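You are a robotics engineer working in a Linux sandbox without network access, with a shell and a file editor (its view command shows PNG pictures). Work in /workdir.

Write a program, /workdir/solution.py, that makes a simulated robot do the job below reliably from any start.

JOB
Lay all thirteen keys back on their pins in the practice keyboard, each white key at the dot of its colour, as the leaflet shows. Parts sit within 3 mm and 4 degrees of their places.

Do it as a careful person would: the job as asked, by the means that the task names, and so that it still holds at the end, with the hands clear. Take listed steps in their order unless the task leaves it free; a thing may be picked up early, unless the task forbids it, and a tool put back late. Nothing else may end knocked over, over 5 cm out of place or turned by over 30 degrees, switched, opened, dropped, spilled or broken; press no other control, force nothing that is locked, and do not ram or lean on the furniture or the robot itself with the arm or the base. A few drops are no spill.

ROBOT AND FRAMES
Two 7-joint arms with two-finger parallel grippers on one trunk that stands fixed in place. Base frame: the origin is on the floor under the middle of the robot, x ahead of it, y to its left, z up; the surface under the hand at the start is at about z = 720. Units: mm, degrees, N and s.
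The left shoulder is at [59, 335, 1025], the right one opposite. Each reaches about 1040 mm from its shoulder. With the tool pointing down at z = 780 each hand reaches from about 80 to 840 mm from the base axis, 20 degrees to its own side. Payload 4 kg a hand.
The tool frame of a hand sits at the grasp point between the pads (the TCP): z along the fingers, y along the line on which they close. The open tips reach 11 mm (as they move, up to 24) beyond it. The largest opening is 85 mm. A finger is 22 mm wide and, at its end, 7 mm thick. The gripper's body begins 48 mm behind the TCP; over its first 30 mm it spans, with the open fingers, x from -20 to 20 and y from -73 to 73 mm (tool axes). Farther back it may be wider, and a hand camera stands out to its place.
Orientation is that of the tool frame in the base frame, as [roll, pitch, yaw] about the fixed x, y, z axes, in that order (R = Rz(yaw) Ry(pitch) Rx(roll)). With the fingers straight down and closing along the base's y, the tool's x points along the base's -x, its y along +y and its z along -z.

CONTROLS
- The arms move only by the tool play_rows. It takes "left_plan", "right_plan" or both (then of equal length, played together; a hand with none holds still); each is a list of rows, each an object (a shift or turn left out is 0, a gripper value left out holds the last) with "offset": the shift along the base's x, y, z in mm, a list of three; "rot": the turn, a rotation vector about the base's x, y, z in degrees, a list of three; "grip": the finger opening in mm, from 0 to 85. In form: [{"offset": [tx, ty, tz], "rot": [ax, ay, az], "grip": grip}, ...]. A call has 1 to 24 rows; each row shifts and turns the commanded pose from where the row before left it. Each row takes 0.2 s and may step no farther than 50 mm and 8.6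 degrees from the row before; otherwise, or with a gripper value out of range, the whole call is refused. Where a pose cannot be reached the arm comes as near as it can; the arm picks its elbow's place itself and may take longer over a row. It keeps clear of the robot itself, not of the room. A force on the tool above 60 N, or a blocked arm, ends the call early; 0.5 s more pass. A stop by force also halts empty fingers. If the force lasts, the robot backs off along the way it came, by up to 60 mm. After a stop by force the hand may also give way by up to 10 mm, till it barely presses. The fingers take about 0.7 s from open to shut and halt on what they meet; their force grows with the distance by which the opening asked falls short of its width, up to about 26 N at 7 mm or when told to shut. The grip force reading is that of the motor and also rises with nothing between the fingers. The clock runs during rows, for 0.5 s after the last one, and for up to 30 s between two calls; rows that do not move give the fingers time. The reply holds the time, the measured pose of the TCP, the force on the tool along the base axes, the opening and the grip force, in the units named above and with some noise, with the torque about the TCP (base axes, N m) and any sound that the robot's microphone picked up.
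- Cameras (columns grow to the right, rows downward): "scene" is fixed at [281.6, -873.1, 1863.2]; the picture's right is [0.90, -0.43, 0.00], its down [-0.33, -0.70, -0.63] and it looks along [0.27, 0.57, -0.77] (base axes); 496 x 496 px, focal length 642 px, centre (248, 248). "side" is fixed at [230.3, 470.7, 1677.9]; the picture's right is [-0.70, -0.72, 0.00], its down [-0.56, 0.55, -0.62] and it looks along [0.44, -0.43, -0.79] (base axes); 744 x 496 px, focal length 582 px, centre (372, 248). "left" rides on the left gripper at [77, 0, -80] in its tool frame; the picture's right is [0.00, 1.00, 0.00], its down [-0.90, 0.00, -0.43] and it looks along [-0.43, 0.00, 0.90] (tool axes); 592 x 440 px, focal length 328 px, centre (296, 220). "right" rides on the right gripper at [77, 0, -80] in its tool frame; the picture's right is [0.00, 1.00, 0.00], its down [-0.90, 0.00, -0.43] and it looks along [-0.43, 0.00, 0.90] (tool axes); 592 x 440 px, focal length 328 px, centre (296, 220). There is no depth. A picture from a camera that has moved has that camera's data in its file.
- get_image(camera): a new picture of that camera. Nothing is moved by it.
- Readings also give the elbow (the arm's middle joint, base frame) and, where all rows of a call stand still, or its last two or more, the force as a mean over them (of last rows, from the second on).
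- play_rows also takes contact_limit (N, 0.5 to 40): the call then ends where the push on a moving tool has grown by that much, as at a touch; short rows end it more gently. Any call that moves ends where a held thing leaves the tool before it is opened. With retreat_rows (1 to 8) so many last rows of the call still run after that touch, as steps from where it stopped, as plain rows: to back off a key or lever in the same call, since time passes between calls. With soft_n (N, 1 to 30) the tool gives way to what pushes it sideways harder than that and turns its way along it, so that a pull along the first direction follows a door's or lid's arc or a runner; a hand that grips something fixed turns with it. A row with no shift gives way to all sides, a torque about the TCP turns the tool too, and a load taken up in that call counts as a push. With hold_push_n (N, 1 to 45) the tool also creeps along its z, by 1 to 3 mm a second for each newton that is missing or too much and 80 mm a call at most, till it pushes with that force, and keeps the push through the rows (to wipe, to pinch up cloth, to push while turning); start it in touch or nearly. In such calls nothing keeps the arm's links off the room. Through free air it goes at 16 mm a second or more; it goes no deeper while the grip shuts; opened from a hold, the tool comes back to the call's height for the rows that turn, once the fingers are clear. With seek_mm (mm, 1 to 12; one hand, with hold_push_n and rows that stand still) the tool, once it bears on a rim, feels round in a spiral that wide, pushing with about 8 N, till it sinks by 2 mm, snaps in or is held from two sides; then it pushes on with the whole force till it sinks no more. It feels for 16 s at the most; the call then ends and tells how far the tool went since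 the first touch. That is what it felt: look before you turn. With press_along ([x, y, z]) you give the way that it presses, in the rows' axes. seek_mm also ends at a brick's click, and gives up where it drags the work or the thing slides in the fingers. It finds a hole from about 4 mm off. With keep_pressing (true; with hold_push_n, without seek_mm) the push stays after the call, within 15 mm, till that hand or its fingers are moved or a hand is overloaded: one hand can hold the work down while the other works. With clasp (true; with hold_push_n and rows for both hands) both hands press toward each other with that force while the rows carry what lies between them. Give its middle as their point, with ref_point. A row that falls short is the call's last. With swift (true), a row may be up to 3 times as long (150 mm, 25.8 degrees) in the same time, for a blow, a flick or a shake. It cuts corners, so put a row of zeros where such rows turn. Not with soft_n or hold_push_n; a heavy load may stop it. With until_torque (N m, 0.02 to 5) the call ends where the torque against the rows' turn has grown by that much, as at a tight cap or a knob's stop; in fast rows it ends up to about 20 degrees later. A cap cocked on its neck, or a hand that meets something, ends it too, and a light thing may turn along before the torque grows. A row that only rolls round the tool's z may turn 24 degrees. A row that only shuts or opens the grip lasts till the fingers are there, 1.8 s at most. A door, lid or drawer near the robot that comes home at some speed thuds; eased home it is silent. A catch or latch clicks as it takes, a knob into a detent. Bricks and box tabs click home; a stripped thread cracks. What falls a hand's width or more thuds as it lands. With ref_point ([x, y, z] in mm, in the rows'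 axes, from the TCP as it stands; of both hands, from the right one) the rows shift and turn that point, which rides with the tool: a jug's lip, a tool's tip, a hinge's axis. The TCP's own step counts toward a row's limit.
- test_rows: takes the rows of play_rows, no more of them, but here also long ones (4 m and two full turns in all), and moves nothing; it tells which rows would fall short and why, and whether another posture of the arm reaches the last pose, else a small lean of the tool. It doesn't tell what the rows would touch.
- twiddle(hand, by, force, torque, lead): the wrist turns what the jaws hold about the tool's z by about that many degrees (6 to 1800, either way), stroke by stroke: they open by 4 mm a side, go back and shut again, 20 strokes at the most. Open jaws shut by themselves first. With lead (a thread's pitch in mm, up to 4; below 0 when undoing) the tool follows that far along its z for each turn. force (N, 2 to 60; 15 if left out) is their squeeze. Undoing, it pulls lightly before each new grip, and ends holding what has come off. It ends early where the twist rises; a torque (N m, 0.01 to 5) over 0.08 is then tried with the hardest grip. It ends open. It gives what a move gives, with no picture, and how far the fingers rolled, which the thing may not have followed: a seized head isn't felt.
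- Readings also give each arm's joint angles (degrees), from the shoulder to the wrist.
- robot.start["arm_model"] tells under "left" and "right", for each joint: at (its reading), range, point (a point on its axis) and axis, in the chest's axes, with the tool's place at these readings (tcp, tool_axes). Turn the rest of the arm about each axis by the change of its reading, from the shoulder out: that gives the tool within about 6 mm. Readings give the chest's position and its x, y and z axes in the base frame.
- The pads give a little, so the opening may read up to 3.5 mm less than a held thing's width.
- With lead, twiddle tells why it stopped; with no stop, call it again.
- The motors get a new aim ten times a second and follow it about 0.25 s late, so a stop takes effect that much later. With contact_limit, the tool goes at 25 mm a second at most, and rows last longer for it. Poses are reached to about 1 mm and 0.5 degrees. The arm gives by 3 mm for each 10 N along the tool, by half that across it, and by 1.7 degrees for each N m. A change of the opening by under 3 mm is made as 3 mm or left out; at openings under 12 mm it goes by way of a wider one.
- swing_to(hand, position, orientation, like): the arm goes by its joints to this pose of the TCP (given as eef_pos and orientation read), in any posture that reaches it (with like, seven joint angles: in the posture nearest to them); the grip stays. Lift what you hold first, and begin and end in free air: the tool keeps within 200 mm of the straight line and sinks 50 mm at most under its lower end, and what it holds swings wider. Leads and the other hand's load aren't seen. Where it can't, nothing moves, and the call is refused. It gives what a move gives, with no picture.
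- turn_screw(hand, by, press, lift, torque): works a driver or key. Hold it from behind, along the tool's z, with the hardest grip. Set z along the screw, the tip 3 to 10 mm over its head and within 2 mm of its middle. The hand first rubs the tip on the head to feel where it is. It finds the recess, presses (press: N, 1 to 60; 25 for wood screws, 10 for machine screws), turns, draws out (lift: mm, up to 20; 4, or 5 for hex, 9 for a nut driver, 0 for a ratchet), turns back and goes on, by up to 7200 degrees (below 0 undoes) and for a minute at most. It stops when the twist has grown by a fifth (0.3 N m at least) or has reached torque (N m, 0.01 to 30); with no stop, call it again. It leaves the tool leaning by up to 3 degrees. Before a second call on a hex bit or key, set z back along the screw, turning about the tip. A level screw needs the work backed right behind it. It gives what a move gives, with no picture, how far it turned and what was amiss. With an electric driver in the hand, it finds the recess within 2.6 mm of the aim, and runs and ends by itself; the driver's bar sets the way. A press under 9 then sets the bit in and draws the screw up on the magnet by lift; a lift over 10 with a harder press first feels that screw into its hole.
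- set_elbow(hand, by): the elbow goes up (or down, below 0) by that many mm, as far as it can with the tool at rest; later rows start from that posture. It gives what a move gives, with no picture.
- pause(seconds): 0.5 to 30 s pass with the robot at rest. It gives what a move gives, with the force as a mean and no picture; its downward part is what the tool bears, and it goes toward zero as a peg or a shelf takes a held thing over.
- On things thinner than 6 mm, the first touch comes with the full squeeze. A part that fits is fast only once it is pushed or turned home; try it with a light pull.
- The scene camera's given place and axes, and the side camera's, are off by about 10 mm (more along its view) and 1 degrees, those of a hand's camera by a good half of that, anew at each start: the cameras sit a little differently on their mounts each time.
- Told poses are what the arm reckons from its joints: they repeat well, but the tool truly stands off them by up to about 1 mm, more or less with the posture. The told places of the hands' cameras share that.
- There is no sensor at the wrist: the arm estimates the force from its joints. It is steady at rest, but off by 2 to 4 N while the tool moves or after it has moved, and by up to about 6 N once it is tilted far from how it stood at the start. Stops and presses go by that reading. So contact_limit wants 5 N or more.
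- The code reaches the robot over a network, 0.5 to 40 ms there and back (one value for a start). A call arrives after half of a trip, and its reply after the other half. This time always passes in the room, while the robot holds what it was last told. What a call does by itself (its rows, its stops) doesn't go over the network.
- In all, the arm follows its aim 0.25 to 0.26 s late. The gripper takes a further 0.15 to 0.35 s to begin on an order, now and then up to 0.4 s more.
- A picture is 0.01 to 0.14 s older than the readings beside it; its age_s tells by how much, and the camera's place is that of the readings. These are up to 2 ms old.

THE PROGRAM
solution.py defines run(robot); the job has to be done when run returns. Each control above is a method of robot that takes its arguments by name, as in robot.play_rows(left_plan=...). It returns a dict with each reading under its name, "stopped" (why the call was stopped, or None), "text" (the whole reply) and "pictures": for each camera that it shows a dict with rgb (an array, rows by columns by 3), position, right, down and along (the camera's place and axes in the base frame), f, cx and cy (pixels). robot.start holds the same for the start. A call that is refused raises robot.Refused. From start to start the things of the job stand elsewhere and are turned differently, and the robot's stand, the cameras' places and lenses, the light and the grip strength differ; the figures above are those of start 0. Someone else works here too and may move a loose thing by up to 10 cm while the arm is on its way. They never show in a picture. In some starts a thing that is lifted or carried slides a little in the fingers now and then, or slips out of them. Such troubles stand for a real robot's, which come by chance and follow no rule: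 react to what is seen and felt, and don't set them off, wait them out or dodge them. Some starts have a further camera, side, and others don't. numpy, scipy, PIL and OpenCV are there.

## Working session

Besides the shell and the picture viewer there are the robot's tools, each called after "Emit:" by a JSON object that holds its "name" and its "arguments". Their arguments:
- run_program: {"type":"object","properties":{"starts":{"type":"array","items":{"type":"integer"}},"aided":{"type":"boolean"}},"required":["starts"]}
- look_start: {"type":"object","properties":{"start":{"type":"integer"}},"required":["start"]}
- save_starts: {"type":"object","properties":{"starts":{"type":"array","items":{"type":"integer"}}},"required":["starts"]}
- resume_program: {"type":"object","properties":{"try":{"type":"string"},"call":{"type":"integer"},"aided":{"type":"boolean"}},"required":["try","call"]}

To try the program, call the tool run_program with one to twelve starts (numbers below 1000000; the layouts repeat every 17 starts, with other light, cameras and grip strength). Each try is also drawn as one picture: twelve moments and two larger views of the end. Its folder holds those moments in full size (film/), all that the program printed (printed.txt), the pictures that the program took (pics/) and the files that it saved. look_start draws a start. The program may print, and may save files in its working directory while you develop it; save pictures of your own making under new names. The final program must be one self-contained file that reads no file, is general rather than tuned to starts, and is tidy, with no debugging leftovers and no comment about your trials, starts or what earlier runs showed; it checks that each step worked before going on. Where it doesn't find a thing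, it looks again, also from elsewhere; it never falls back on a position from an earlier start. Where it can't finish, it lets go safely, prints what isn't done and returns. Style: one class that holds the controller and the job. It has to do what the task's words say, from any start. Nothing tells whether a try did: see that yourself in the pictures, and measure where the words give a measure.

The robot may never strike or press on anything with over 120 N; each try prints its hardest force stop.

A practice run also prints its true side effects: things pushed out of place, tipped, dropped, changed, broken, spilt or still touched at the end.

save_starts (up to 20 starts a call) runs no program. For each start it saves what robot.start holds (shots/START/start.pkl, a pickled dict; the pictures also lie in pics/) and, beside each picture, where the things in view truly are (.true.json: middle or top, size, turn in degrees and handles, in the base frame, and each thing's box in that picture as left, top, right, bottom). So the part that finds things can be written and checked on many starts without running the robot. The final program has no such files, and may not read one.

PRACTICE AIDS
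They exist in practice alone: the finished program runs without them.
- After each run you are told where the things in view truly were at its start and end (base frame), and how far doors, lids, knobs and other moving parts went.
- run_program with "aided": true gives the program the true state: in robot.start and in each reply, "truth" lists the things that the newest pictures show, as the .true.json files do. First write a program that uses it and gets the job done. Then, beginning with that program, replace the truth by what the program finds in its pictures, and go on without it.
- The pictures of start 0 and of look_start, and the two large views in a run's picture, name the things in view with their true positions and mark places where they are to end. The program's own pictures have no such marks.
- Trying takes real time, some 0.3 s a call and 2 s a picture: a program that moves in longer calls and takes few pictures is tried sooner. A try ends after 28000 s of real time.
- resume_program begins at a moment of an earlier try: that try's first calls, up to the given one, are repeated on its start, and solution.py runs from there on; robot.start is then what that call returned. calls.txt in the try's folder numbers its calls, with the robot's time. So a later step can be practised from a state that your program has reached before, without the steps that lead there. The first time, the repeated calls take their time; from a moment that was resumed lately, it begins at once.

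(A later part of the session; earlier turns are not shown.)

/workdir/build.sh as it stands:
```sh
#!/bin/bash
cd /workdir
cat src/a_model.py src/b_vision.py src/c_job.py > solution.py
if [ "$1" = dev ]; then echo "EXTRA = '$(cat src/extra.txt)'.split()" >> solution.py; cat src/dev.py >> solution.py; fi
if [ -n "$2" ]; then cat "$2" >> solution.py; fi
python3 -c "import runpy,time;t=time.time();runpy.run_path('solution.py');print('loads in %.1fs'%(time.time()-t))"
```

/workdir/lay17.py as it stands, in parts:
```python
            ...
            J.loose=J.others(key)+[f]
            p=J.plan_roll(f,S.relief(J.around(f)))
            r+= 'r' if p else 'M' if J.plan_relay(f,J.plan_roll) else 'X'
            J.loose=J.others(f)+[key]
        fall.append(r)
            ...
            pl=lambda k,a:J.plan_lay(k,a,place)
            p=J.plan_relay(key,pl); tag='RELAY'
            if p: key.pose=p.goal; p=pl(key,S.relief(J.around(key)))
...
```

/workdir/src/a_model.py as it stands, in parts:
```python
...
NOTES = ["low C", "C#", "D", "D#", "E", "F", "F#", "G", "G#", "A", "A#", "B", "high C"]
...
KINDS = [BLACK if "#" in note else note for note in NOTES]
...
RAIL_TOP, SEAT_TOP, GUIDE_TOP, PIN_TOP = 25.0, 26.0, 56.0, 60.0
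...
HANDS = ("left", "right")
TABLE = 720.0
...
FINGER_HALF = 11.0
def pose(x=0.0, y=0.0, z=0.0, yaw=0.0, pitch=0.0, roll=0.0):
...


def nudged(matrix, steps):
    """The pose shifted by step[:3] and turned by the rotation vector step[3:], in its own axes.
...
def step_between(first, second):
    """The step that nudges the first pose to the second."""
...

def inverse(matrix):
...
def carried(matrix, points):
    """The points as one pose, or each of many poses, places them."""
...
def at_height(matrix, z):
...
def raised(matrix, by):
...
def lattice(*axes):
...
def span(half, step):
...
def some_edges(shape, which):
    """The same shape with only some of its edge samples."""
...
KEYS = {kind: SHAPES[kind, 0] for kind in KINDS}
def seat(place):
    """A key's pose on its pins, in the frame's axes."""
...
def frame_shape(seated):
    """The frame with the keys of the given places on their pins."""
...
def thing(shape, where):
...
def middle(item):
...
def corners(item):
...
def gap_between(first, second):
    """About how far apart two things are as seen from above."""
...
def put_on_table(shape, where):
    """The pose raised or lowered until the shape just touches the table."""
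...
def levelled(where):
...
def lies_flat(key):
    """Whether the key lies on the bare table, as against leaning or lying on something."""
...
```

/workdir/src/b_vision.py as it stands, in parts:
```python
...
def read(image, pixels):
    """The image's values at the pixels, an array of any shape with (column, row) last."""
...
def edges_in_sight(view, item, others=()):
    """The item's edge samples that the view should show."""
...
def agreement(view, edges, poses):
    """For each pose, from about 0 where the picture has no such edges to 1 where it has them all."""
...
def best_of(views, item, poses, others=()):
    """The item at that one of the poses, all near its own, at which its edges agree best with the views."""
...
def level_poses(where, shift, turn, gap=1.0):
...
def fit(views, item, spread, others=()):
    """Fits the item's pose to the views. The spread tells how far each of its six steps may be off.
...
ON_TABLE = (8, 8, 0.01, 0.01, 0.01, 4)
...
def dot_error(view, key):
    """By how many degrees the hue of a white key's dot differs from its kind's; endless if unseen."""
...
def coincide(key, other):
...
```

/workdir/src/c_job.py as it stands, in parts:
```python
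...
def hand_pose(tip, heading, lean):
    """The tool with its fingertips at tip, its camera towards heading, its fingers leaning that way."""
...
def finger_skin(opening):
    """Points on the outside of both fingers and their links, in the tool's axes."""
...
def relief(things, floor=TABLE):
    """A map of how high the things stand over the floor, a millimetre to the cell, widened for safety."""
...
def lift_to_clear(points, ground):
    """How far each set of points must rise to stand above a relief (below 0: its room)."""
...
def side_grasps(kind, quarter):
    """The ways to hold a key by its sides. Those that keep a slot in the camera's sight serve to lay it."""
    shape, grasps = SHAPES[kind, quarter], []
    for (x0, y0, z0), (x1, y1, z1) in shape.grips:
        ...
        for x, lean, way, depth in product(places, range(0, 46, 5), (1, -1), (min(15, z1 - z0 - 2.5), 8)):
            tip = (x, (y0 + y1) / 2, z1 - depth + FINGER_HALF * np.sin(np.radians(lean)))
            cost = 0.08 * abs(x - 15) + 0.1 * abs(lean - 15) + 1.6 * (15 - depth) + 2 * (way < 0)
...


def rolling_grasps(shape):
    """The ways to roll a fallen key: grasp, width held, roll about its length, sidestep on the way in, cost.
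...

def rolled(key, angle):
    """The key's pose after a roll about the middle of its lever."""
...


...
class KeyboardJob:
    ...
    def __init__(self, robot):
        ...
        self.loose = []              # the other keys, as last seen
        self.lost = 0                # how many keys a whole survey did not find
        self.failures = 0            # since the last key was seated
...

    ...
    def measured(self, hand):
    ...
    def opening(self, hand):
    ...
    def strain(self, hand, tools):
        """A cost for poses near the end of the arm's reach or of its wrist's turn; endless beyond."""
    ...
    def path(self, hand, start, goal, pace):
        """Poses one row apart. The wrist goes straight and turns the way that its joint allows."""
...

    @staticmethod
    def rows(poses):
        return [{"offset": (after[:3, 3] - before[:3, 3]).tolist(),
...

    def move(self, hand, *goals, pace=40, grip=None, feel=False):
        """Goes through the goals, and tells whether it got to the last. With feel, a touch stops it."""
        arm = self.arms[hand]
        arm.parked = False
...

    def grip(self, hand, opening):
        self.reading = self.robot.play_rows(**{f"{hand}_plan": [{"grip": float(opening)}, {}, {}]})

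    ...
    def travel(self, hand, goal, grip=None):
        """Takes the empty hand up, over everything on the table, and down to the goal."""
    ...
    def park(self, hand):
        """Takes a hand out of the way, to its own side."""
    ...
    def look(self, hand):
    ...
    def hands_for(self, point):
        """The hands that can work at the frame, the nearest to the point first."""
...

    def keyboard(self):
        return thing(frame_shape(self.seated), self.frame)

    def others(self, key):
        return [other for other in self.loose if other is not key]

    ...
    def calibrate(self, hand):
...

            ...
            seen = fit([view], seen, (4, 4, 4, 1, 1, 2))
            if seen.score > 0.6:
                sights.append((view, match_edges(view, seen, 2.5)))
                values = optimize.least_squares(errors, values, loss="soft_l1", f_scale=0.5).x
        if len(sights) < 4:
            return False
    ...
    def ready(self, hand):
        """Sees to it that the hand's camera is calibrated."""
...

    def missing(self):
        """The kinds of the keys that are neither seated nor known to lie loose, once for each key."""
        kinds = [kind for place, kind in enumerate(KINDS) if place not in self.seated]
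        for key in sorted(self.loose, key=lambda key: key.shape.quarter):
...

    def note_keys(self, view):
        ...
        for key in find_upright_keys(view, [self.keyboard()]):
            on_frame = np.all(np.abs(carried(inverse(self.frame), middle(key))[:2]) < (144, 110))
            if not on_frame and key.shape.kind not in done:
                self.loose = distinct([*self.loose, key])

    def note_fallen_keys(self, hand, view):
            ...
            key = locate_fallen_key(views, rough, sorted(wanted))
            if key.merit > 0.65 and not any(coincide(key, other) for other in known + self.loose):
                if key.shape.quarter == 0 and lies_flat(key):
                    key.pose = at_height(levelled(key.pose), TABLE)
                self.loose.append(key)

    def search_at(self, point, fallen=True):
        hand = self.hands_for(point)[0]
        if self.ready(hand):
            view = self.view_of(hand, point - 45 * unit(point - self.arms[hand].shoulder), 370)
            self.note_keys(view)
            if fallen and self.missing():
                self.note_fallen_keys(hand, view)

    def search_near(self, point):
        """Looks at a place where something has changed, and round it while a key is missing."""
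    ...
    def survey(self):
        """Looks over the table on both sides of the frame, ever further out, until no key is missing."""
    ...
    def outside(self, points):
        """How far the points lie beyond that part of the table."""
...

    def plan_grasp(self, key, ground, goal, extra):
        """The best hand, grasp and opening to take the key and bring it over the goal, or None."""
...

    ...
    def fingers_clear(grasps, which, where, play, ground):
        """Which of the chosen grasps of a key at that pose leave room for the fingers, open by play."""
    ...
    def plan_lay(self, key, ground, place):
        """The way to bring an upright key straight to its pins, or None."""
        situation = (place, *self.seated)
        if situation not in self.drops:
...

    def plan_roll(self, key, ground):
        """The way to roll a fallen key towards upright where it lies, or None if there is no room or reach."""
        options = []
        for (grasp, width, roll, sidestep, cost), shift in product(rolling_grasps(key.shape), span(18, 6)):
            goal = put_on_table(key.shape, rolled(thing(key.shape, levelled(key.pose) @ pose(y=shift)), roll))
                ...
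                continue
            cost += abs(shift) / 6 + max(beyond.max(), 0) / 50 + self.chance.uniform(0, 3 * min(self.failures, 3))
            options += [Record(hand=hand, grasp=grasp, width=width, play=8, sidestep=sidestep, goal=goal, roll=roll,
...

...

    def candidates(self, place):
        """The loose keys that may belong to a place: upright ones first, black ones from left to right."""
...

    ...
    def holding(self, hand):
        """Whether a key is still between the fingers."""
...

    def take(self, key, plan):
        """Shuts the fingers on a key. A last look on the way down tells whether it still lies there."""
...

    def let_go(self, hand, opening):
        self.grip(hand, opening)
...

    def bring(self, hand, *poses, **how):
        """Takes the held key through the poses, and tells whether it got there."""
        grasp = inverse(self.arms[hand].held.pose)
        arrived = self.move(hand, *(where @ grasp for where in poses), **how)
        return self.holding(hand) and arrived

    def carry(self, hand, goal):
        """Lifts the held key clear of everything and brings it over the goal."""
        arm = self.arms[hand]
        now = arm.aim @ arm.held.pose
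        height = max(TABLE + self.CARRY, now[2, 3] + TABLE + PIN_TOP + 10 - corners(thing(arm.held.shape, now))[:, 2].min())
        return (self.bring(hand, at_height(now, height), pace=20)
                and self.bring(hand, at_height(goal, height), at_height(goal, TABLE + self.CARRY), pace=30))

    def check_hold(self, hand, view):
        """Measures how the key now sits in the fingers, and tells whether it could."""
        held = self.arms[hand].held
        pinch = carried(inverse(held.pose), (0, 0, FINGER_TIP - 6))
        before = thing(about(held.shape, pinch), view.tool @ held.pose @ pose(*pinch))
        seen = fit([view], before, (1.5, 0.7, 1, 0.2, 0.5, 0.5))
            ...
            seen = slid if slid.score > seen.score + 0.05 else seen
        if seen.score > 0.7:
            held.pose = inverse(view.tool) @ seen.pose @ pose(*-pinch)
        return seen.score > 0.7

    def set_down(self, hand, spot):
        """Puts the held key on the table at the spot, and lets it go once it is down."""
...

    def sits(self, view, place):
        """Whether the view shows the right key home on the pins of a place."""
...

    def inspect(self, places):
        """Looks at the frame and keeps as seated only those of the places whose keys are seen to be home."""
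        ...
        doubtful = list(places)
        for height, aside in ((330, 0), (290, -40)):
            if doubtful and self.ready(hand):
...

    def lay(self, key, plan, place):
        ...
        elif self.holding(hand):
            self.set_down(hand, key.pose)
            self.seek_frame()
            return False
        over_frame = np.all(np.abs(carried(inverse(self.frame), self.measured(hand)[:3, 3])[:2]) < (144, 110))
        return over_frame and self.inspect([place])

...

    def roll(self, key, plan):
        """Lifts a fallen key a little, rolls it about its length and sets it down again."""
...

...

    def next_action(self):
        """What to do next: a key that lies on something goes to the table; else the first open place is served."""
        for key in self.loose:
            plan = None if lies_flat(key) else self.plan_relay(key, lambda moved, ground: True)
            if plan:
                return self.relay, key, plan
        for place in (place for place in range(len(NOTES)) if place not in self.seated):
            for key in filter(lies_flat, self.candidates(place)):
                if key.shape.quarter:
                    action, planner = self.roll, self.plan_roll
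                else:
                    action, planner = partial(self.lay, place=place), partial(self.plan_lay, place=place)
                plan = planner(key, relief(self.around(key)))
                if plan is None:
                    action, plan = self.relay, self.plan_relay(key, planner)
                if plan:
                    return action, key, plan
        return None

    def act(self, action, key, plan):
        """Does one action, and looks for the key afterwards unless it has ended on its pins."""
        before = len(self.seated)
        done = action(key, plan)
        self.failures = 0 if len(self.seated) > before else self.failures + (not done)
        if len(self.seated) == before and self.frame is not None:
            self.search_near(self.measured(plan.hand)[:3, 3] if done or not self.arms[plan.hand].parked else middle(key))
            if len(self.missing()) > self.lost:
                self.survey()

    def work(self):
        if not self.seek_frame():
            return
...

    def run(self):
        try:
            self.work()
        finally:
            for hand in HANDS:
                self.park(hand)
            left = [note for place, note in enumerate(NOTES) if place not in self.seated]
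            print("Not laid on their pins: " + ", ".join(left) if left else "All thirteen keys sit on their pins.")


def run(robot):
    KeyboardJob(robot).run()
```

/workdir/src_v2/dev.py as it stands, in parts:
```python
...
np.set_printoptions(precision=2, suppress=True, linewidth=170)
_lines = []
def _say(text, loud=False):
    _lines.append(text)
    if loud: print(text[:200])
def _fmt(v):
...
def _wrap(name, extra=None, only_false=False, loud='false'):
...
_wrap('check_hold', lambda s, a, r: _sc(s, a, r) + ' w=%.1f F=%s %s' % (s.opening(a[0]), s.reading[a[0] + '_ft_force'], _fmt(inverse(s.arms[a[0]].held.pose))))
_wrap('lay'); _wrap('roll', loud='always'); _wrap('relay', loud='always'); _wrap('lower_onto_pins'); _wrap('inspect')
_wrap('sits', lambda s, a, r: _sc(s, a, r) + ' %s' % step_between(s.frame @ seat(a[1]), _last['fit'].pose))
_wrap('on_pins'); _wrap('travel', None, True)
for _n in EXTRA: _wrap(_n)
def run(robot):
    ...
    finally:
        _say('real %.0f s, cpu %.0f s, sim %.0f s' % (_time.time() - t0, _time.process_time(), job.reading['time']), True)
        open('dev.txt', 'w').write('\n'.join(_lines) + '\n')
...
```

View /workdir/tmp/a.png

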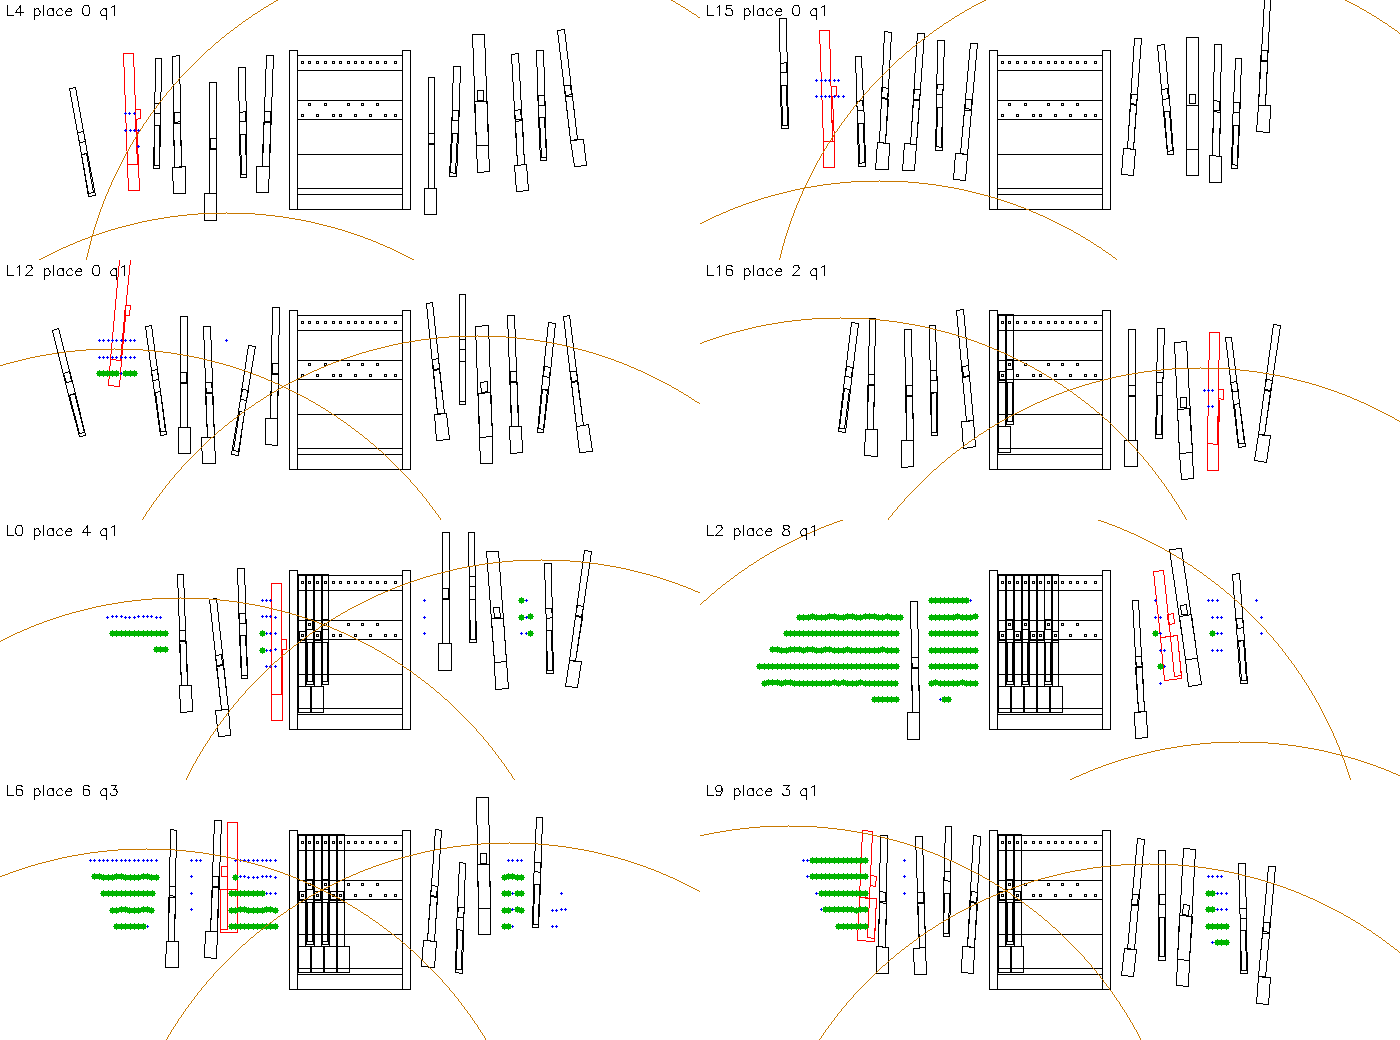

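```bash
cd /workdir && python3 - <<'EOF'
p='src/c_job.py'; s=open(p).read()
def cut(a,b,new):
    global s
    i=s.index(a); j=s.index(b,i) if b else len(s); s=s[:i]+new+s[j:]
def rep(a,b):
    global s
    assert s.count(a)==1,(a,s.count(a)); s=s.replace(a,b)

rep('''            tip = (x, (y0 + y1) / 2, z1 - depth''','''            if not shape.front < x + 45 * way < shape.tail + 15:
                continue
            tip = (x, (y0 + y1) / 2, z1 - depth''')
rep('''def rolled(key, angle):''','''def pressing_poses(shape):
    """Poses of the shut hand with its fingertips on top of a key's lever, and their costs."""
    ways = lattice([-26, 26, 42], span(8, 4), range(0, 46, 15), [0, 180])
    tools = [hand_pose((x, y, shape.height + FINGER_HALF * np.sin(np.radians(lean))), heading, lean)
             for x, y, lean, heading in ways]
    return np.array(tools), np.abs(ways) @ (0.1, 1, 0.2, 0)


def rolled(key, angle):''')
rep('''        self.lost = 0   ''','''        self.trail = None            # where the key that was last handled should be
        self.lost = 0   ''')
rep('''    def move(self, hand, *goals, pace=40, grip=None, feel=False):
        """Goes through the goals, and tells whether it got to the last. With feel, a touch stops it."""
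''','''    def move(self, hand, *goals, pace=40, grip=None, feel=False):
        """Goes through the goals, and tells whether it got to the last. With feel, a touch stops it."""
''')
rep('''    def grip(self, hand, opening):''','''    def stroke(self, hand, goal):
        """Goes to the goal while pressing lightly down on what the fingertips touch."""
        arm = self.arms[hand]
        rows = self.rows([arm.aim, *self.path(hand, arm.aim, goal, 4)])
        self.reading = self.robot.play_rows(**{f"{hand}_plan": [{}] * 4 + rows[:20]},
                                            hold_push_n=self.TOUCH, press_along=[0, 0, -1])
        arm.aim = self.measured(hand)
        return not self.reading["stopped"]

    def grip(self, hand, opening):''')

rep('''            if key.merit > 0.65 and not any(coincide(key, other) for other in known + self.loose):
                if key.shape.quarter == 0 and lies_flat(key):
                    key.pose = at_height(levelled(key.pose), TABLE)
                self.loose.append(key)
''','''            if key.merit > 0.65 and not any(coincide(key, other) for other in known + self.loose):
                self.enter(key)

    def enter(self, key):
        """Enters a key that was found after a fall, as seated if it has fallen onto its pins."""
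        for place in self.open_places():
            if self.is_home(key, place):
                self.seated = tuple(sorted({*self.seated, place}))
                return
        if key.shape.quarter == 0 and lies_flat(key):
            key.pose = at_height(levelled(key.pose), TABLE)
        self.loose.append(key)
''')
rep('''    def missing(self):''','''    def open_places(self):
        return [place for place in range(len(NOTES)) if place not in self.seated]

    def missing(self):''')
rep('''[kind for place, kind in enumerate(KINDS) if place not in self.seated]''','''[KINDS[place] for place in self.open_places()]''')
rep('''            on_frame = np.all(np.abs(carried(inverse(self.frame), middle(key))[:2]) < (144, 110))
            if not on_frame and''','''            if not self.over_frame(middle(key)) and''')
rep('''    def others(self, key):''','''    def over_frame(self, point):
        return np.all(np.abs(carried(inverse(self.frame), point)[:2]) < (144, 110))

    def others(self, key):''')
rep('''    def keyboard(self):''','''    def effort(self, hand, key, *tools):
        """A cost for working at a key with that hand in all these poses, or in each of many sets of them."""
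        return sum(self.strain(hand, tool) for tool in tools) + 40 * (hand not in self.hands_for(middle(key)))

    def keyboard(self):''')

cut("    def plan_grasp(","    @staticmethod\n    def fingers_clear",'''    def whim(self, size=None):
        """Small chance costs, so that what has failed is tried in another way."""
        return self.chance.uniform(0, 4 * min(self.failures, 3), size)

    def plan_grasp(self, key, ground, goal, extra=0.0):
        """The best hand, grasp and opening to take the key and bring it over the goal, or None."""
        grasps = side_grasps(key.shape.kind, key.shape.quarter)
        stops = [key.pose, at_height(key.pose, TABLE + self.CARRY), at_height(goal, TABLE + self.CARRY), goal]
        costs = np.array([self.effort(hand, key, *(stop @ grasps.tools for stop in stops)) for hand in HANDS])
        costs += grasps.costs + extra + self.whim(costs.shape)
        for play in (12, 6):
            clear = self.fingers_clear(grasps, np.isfinite(costs).any(0), key.pose, play, ground)
            if clear.any():
                hand, i = np.unravel_index(np.where(clear, costs, np.inf).argmin(), costs.shape)
                return Record(hand=HANDS[hand], grasp=grasps.tools[i], width=grasps.widths[i], play=play,
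                              sidestep=0, goal=goal, cost=costs[hand, i])
        return None

''')
cut("            cost += abs(shift) / 6","    def candidates(",'''            cost += abs(shift) / 6 + max(beyond.max(), 0) / 50 + self.whim()
            options += [Record(hand=hand, grasp=grasp, width=width, play=8, sidestep=sidestep, goal=goal, roll=roll,
                               cost=cost + self.effort(hand, key, *tools)) for hand in HANDS]
        return min((plan for plan in options if np.isfinite(plan.cost)), key=lambda plan: plan.cost, default=None)

    def on_clear_ground(self, shape, spots):
        """Whether a key at these poses lies, all but its very ends, on the part of the table that is known."""
        body = shape.footprint[(shape.footprint[:, 0] > shape.front + 30) & (shape.footprint[:, 0] < shape.tail - 30)]
        return self.outside(carried(spots, body)).max(-1) < 4

    def free_spots(self, key, around):
        """Poses for the key on the clear part of the table, apart from all else; the roomiest first."""
        taken = spatial.cKDTree(np.vstack([carried(other.pose, other.shape.footprint) for other in around])[:, :2])
        steps = lattice(span(90, 30), span(640, 6), [0], [0], [0], [0, 180])
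        spots = nudged(put_on_table(key.shape, self.row), steps)
        spots = spots[self.on_clear_ground(key.shape, spots)]
        room = taken.query(carried(spots, key.shape.footprint)[..., :2])[0].min(1)
        costs = np.linalg.norm(spots[:, :2, 3] - key.pose[:2, 3], axis=1) / 40 - np.minimum(room, 36)
        return [spots[i] for i in np.argsort(costs) if room[i] > 10]

    def plan_relay(self, key, around, suits):
        """The way to carry the key to a free spot that suits what is to follow, or None."""
        ground, grasps = relief(around), side_grasps(key.shape.kind, key.shape.quarter)
        clear = self.fingers_clear(grasps, np.isfinite(grasps.costs), key.pose, 6, ground)
        for spot in self.free_spots(key, around)[:250] if clear.any() else ():
            if suits(thing(key.shape, spot), ground):
                roomy = self.fingers_clear(grasps, clear, spot, 8, ground)
                plan = self.plan_grasp(key, ground, spot, np.where(roomy, 0, np.inf))
                if plan:
                    return plan
        return None

    def plan_drag(self, key, ground):
        """The way to draw a key that cannot be gripped where it lies to where it can, or None."""
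        if self.plan_grasp(key, ground, key.pose):
            return None
        tools, costs = pressing_poses(key.shape)
        shifts = lattice(span(60, 30), span(24, 8), [0])
        for shift in sorted(shifts, key=lambda shift: abs(shift[0]) / 3 + abs(abs(shift[1]) - 16)):
            goal = pose(*levelled(key.pose)[:3, :3] @ shift) @ key.pose
            body = carried(goal, key.shape.footprint + (0, 0, 4))
            if (lift_to_clear(body, ground) > 0 or not self.on_clear_ground(key.shape, goal)
                    or not self.plan_grasp(thing(key.shape, goal), ground, goal)):
                continue
            stops = [where @ tools for where in (raised(key.pose, self.CARRY), key.pose, goal)]
            clear = np.all([lift_to_clear(carried(stop, finger_skin(0)), ground) < -1 for stop in stops], axis=0)
            totals = [np.where(clear, costs + self.whim(len(costs)) + self.effort(hand, key, *stops), np.inf)
                      for hand in HANDS]
            hand, i = np.unravel_index(np.argmin(totals), np.shape(totals))
            if np.isfinite(totals[hand][i]):
                return Record(hand=HANDS[hand], grasp=tools[i], width=0, play=0, sidestep=0, goal=goal, cost=totals[hand][i])
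        return None

    def way_for(self, key, around, action, planner):
        """The action itself if it can be done with the key where it lies, else a move that makes it possible."""
        ground = relief(around)
        for step, planning in ((action, lambda: planner(key, ground)),
                               (self.relay, lambda: self.plan_relay(key, around, planner)),
                               (self.drag, lambda: self.plan_drag(key, ground))):
            plan = planning()
            if plan:
                return step, key, plan
        return None

    def make_room(self, key, action, planner):
        """A move of another key without which there would be a way for this one, or None."""
        for other in sorted(self.others(key), key=partial(gap_between, key)):
            way = self.way_for(key, [item for item in self.around(key) if item is not other], action, planner)
            if way:
                needed = (key, other, thing(key.shape, way[2].goal))
                plan = self.plan_relay(other, self.around(other),
                                       lambda moved, _: min(gap_between(moved, item) for item in needed) > 12)
                if plan:
                    return self.relay, other, plan
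        return None

''')

cut("    def take(","    def let_go(",'''    def approach(self, key, plan):
        """Brings the fingers just over a key, with two looks on the way to see that it still lies there."""
        hand, around = plan.hand, self.around(key)
        above = at_height(key.pose, max(key.pose[2, 3] + 60, TABLE + self.CARRY + 10))
        if not (self.ready(hand) and self.travel(hand, above @ plan.grasp, grip=plan.width + plan.play)):
            return False
        self.loose = self.others(key)
        for height in (40, 30):
            view = self.look(hand)
            seen = fit([view], best_of([view], key, level_poses(key.pose, 5, 2), around), ON_TABLE, around)
            if seen.count >= 15 and seen.score < 0.65:
                return False
            key.pose = seen.pose
            if not self.move(hand, raised(key.pose @ pose(y=plan.sidestep), height) @ plan.grasp, pace=25):
                return False
        return True

    def take(self, key, plan):
        """Shuts the fingers on a key, and tells whether they hold it as planned."""
        hand = plan.hand
        if not self.approach(key, plan):
            return False
        if self.move(hand, *(key.pose @ pose(y=share * plan.sidestep) @ plan.grasp for share in (1, -0.15)), feel=True):
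            self.grip(hand, 0)
            if abs(self.opening(hand) - plan.width) < 3.5 or not lies_flat(key) and self.opening(hand) > 8:
                x, _, z, _, pitch, _ = step_between(key.pose @ plan.grasp, self.measured(hand))
                self.arms[hand].held = thing(key.shape, inverse(nudged(plan.grasp, (x, 0, z, 0, pitch, 0))))
                if self.check_hold(hand, self.look(hand)):
                    return True
        self.let_go(hand, plan.width + plan.play)
        return False

''')
cut("    def bring(","    def check_hold(",'''    def bring(self, hand, *poses, **how):
        """Takes the held key through the poses, and tells whether it got there."""
        held = self.arms[hand].held
        arrived = self.move(hand, *(where @ inverse(held.pose) for where in poses), **how)
        self.trail = middle(thing(held.shape, self.measured(hand) @ held.pose))
        return self.holding(hand) and arrived

    def carry(self, hand, goal):
        """Lifts the held key clear of everything, sees how it sits, and brings it level over the goal."""
        arm = self.arms[hand]
        now = thing(arm.held.shape, arm.aim @ arm.held.pose)
        height = max(TABLE + self.CARRY, now.pose[2, 3] + TABLE + PIN_TOP + 10 - corners(now)[:, 2].min())
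        if not self.bring(hand, at_height(now.pose, height), pace=20):
            return False
        self.check_hold(hand, self.look(hand))
        stops = (at_height(levelled(now.pose), height), at_height(goal, height), at_height(goal, TABLE + self.CARRY))
        return self.bring(hand, *stops, pace=30)

''')
rep('''        if seen.score > 0.7:
            held.pose = inverse(view.tool) @ seen.pose @ pose(*-pinch)
        return seen.score > 0.7
''','''        if seen.score > 0.6:
            held.pose = inverse(view.tool) @ seen.pose @ pose(*-pinch)
        return seen.score > 0.6 or seen.count < 15
''')
rep('''"""Measures how the key now sits in the fingers, and tells whether it could."""''','''"""Measures how the key now sits in the fingers. False if the view does not show it where it should."""''')
cut("    def sits(","    def inspect(",'''    def is_home(self, key, place):
        error = step_between(self.frame @ seat(place), key.pose)
        return key.shape is KEYS[KINDS[place]] and np.all(np.abs(error) < (3, 2.5, 4, 5, 2.5, 2))

    def sits(self, view, place):
        """Whether the view shows the right key home on the pins of a place."""
        shape = KEYS[KINDS[place]]
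        around = [thing(frame_shape(tuple(other for other in self.seated if other != place)), self.frame)]
        seen = fit([view], thing(shape, self.frame @ seat(place)), (0.5, 0.5, 4, 0.5, 1.5, 0.7), around)
        # Ebony against the frame's dark floor shows no outline, so only the other edges are judged.
        edges = edges_in_sight(view, thing(some_edges(shape, ~shape.outline), seen.pose), around)
        return (len(edges.points) >= 30 and agreement(view, edges, seen.pose[None])[0] > 0.7
                and self.is_home(seen, place) and not 28 < dot_error(view, seen) < np.inf)

''')
rep("((330, 0), (290, -40)):","((330, 0), (290, -40), (290, 40)):")
rep('''        over_frame = np.all(np.abs(carried(inverse(self.frame), self.measured(hand)[:3, 3])[:2]) < (144, 110))
        return over_frame and self.inspect([place])''','''        return self.over_frame(self.trail) and self.inspect([place])''')
rep('''    def roll(self, key, plan):''','''    def drag(self, key, plan):
        """Draws a key a little way over the table under the shut fingertips."""
        hand, arm = plan.hand, self.arms[plan.hand]
        shift = pose(*plan.goal[:3, 3] - key.pose[:3, 3])
        if not self.approach(key, plan):
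            return False
        touched = not self.move(hand, raised(key.pose, -6) @ plan.grasp, feel=True)
        done = touched and self.stroke(hand, shift @ arm.aim)
        self.move(hand, raised(arm.aim, 50), pace=15)
        return done

    def roll(self, key, plan):''')
cut("    def next_action(","    def work(",'''    def next_action(self):
        """What to do next: a key that lies on something goes to the table; else the first open place is served."""
        for key in self.loose:
            plan = None if lies_flat(key) else self.plan_relay(key, self.around(key), lambda moved, ground: True)
            if plan:
                return self.relay, key, plan
        for place in self.open_places():
            tasks = [(key, self.roll, self.plan_roll) if key.shape.quarter else
                     (key, partial(self.lay, place=place), partial(self.plan_lay, place=place))
                     for key in self.candidates(place)]
            for key, action, planner in tasks:
                step = self.way_for(key, self.around(key), action, planner)
                if step:
                    return step
            for task in tasks[:1]:
                step = self.make_room(*task)
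                if step:
                    return step
        return None

    def act(self, action, key, plan):
        """Does one action, and looks for the key afterwards unless it has ended on its pins."""
        before, self.trail = len(self.seated), middle(key)
        done = action(key, plan)
        self.failures = 0 if len(self.seated) > before else self.failures + (not done)
        if len(self.seated) == before and self.frame is not None:
            self.search_near(at_height(pose(*self.trail), TABLE)[:3, 3])
            if len(self.missing()) > self.lost:
                self.survey()

''')
cut("    def run(self):","def run(robot)",'''    def run(self):
        try:
            self.work()
        except self.robot.Refused as refusal:
            print(f"The robot refused a move: {refusal}")
        finally:
            for hand in HANDS:
                if self.holding(hand):
                    self.set_down(hand, self.origin)
                self.park(hand)
            left = ", ".join(NOTES[place] for place in self.open_places())
            print(f"Not laid on their pins: {left}" if left else "All thirteen keys sit on their pins.")


''')
rep('''        self.trail = None   ''','''        self.origin = None           # where the key in hand was taken from
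        self.trail = None   ''')
rep('''        if not self.approach(key, plan):
            return False
        if self.move(hand, *(''','''        if not self.approach(key, plan):
            return False
        self.origin = key.pose
        if self.move(hand, *(''')
rep("self.set_down(hand, key.pose)","self.set_down(hand, self.origin)")
# a leaning key is neither laid nor rolled where it lies
rep('''        """The way to bring an upright key straight to its pins, or None."""
''','''        """The way to bring an upright key straight to its pins, or None."""
''')
rep('''        options = []
        for (grasp, width, roll, sidestep, cost), shift in product(rolling_grasps(key.shape), span(18, 6)):''','''        options, ways = [], rolling_grasps(key.shape) if lies_flat(key) else []
        for (grasp, width, roll, sidestep, cost), shift in product(ways, span(18, 6)):''')
open(p,'w').write(s)

p='lay17.py'; s=open(p).read()
i=s.index("            p=J.plan_roll(f"); j=s.index("            J.loose=J.others(f)+[key]")
s=s[:i]+'''            st=J.way_for(f,J.around(f),J.roll,J.plan_roll); tag={'roll':'r','relay':'M','drag':'D'}[st[0].__name__] if st else 'O' if J.make_room(f,J.roll,J.plan_roll) else 'X'
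            r+=tag
'''+s[j:]
s=s.replace("J.plan_relay(key,pl)","J.plan_relay(key,J.around(key),pl)")
open(p,'w').write(s)
EOF
(timeout 550 python3 lay17.py 0 1 2 3 4 5 6 7 > tmp/p1.txt 2>&1 &); timeout 550 python3 lay17.py 8 9 10 11 12 13 14 15 16 > tmp/p2.txt 2>&1; sleep 5; cat tmp/p1.txt tmp/p2.txt | grep -v '/12'
```

```text
layout 0 13 <653.0 -43.0 720.0|0.0 0.0 -6.0> ['right', 'left'] | 
     MM MM Mr Mr DM MM MM rr DM Mr rr rr rr 18s
layout 1 13 <713.0 -106.0 720.0|0.0 0.0 3.0> ['right', 'left'] | 
     MM MM MM rr MM MM MM rr MD rr rr rr rr 15s
layout 2 13 <490.0 522.0 720.0|0.0 0.0 42.0> ['left'] | 
     rr rM MM rr Mr MM rM rr DM rr MM rr rM 8s
layout 3 13 <667.0 -135.0 720.0|0.0 0.0 -1.0> ['right', 'left'] | 
     Mr MM rr Mr MM MM MM rr MD rM rr rr rr 14s
layout 4 13 <492.0 -462.0 720.0|0.0 0.0 -47.0> ['right'] | 
     OO OO Mr DM MM MM Mr MM MM rM rr rr rr 51s
layout 5 13 <563.0 -434.0 720.0|0.0 0.0 -41.0> ['right'] | 
     OO OO Mr MM Mr MM rM MM MD rr rr MM rr 55s
layout 6 13 <666.0 -51.0 720.0|0.0 0.0 -1.0> ['right', 'left'] | 
     Mr MM MM DM rM MM MD rr MM rM rM rr MM 14s
layout 7 13 <703.0 1.0 720.0|0.0 0.0 178.0> ['left', 'right'] | 
     MM MM rM DM Mr MM rD MM rr rM rM rr rr 12s
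layout 8 13 <543.0 -471.0 720.0|0.0 0.0 -41.0> ['right'] | 
     OO OO rr MM MM MM rM MM DM rM rr Mr rr 56s
layout 9 13 <676.0 -83.0 720.0|0.0 0.0 6.0> ['right', 'left'] | 
     Mr MM MM Dr DM MM MM rr MM rM rr rr rr 11s
layout 10 13 <693.0 35.0 720.0|0.0 0.0 2.0> ['left', 'right'] | 
     rr MM rr Mr MM MM rM rr MM MM MM rr MM 8s
layout 11 13 <689.0 -102.0 720.0|0.0 0.0 -6.0> ['right', 'left'] | dinghy 87 h16 pk220
     Mr MM rM MM DM MM MD MM MM rM rr rM rr 14s
layout 12 13 <692.0 -121.0 720.0|0.0 0.0 -2.0> ['right', 'left'] | ballast 159 h30 pk225, cabin 255 h36 pk279
     MM MM rM MM DM MM rM Mr MM rM rr rM rr 7s
layout 13 13 <686.0 -16.0 720.0|0.0 0.0 4.0> ['right', 'left'] | dinghy 46 h16 pk187
     MM rM MM Mr MM MM rM rr MD rM rr rr rr 12s
layout 14 13 <682.0 -98.0 720.0|0.0 0.0 3.0> ['right', 'left'] | 
     Mr MM MM Dr MM MM MM rr MM rr rr rr rr 6s
layout 15 13 <511.0 -417.0 720.0|0.0 0.0 -38.0> ['right'] | 
     OO OO MM OM MM MM MM MM Mr rM rr MM rr 80s
layout 16 13 <699.0 36.0 720.0|0.0 0.0 8.0> ['left', 'right'] | dinghy 119 h16 pk168
     rr MM MM Dr MM MM rM rr DM MM rM rr rr 17s
```

```bash
cd /workdir && python3 - <<'EOF'
p='src/dev.py'; s=open(p).read()
s=s.replace("_wrap('on_pins');","_wrap('drag', loud='always'); _wrap('approach', _sc, True, 'never'); _wrap('stroke', lambda s, a, r: _fmt(s.measured(a[0])) + str(s.reading[a[0] + '_ft_force']), loud='never'); _wrap('on_pins');")
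s=s.replace("if loud: print(text[:200])","if loud and sum(_count) < 14: _count.append(1); print(text[:110])").replace("_lines = []","_lines = []; _count = []")
s=s.replace("_wrap('lay');","_wrap('lay', loud='never');").replace("_wrap('lower_onto_pins');","_wrap('lower_onto_pins', loud='never');")
s=s.replace("_say('real %.0f s, cpu %.0f s, sim %.0f s' % (_time.time() - t0, _time.process_time(), job.reading['time']), True)","_count.clear(); _say('real %.0f s, cpu %.0f s, sim %.0f s' % (_time.time() - t0, _time.process_time(), job.reading['time']), True)")
open(p,'w').write(s)
EOF
./build.sh dev
```

```text
loads in 0.5s
```

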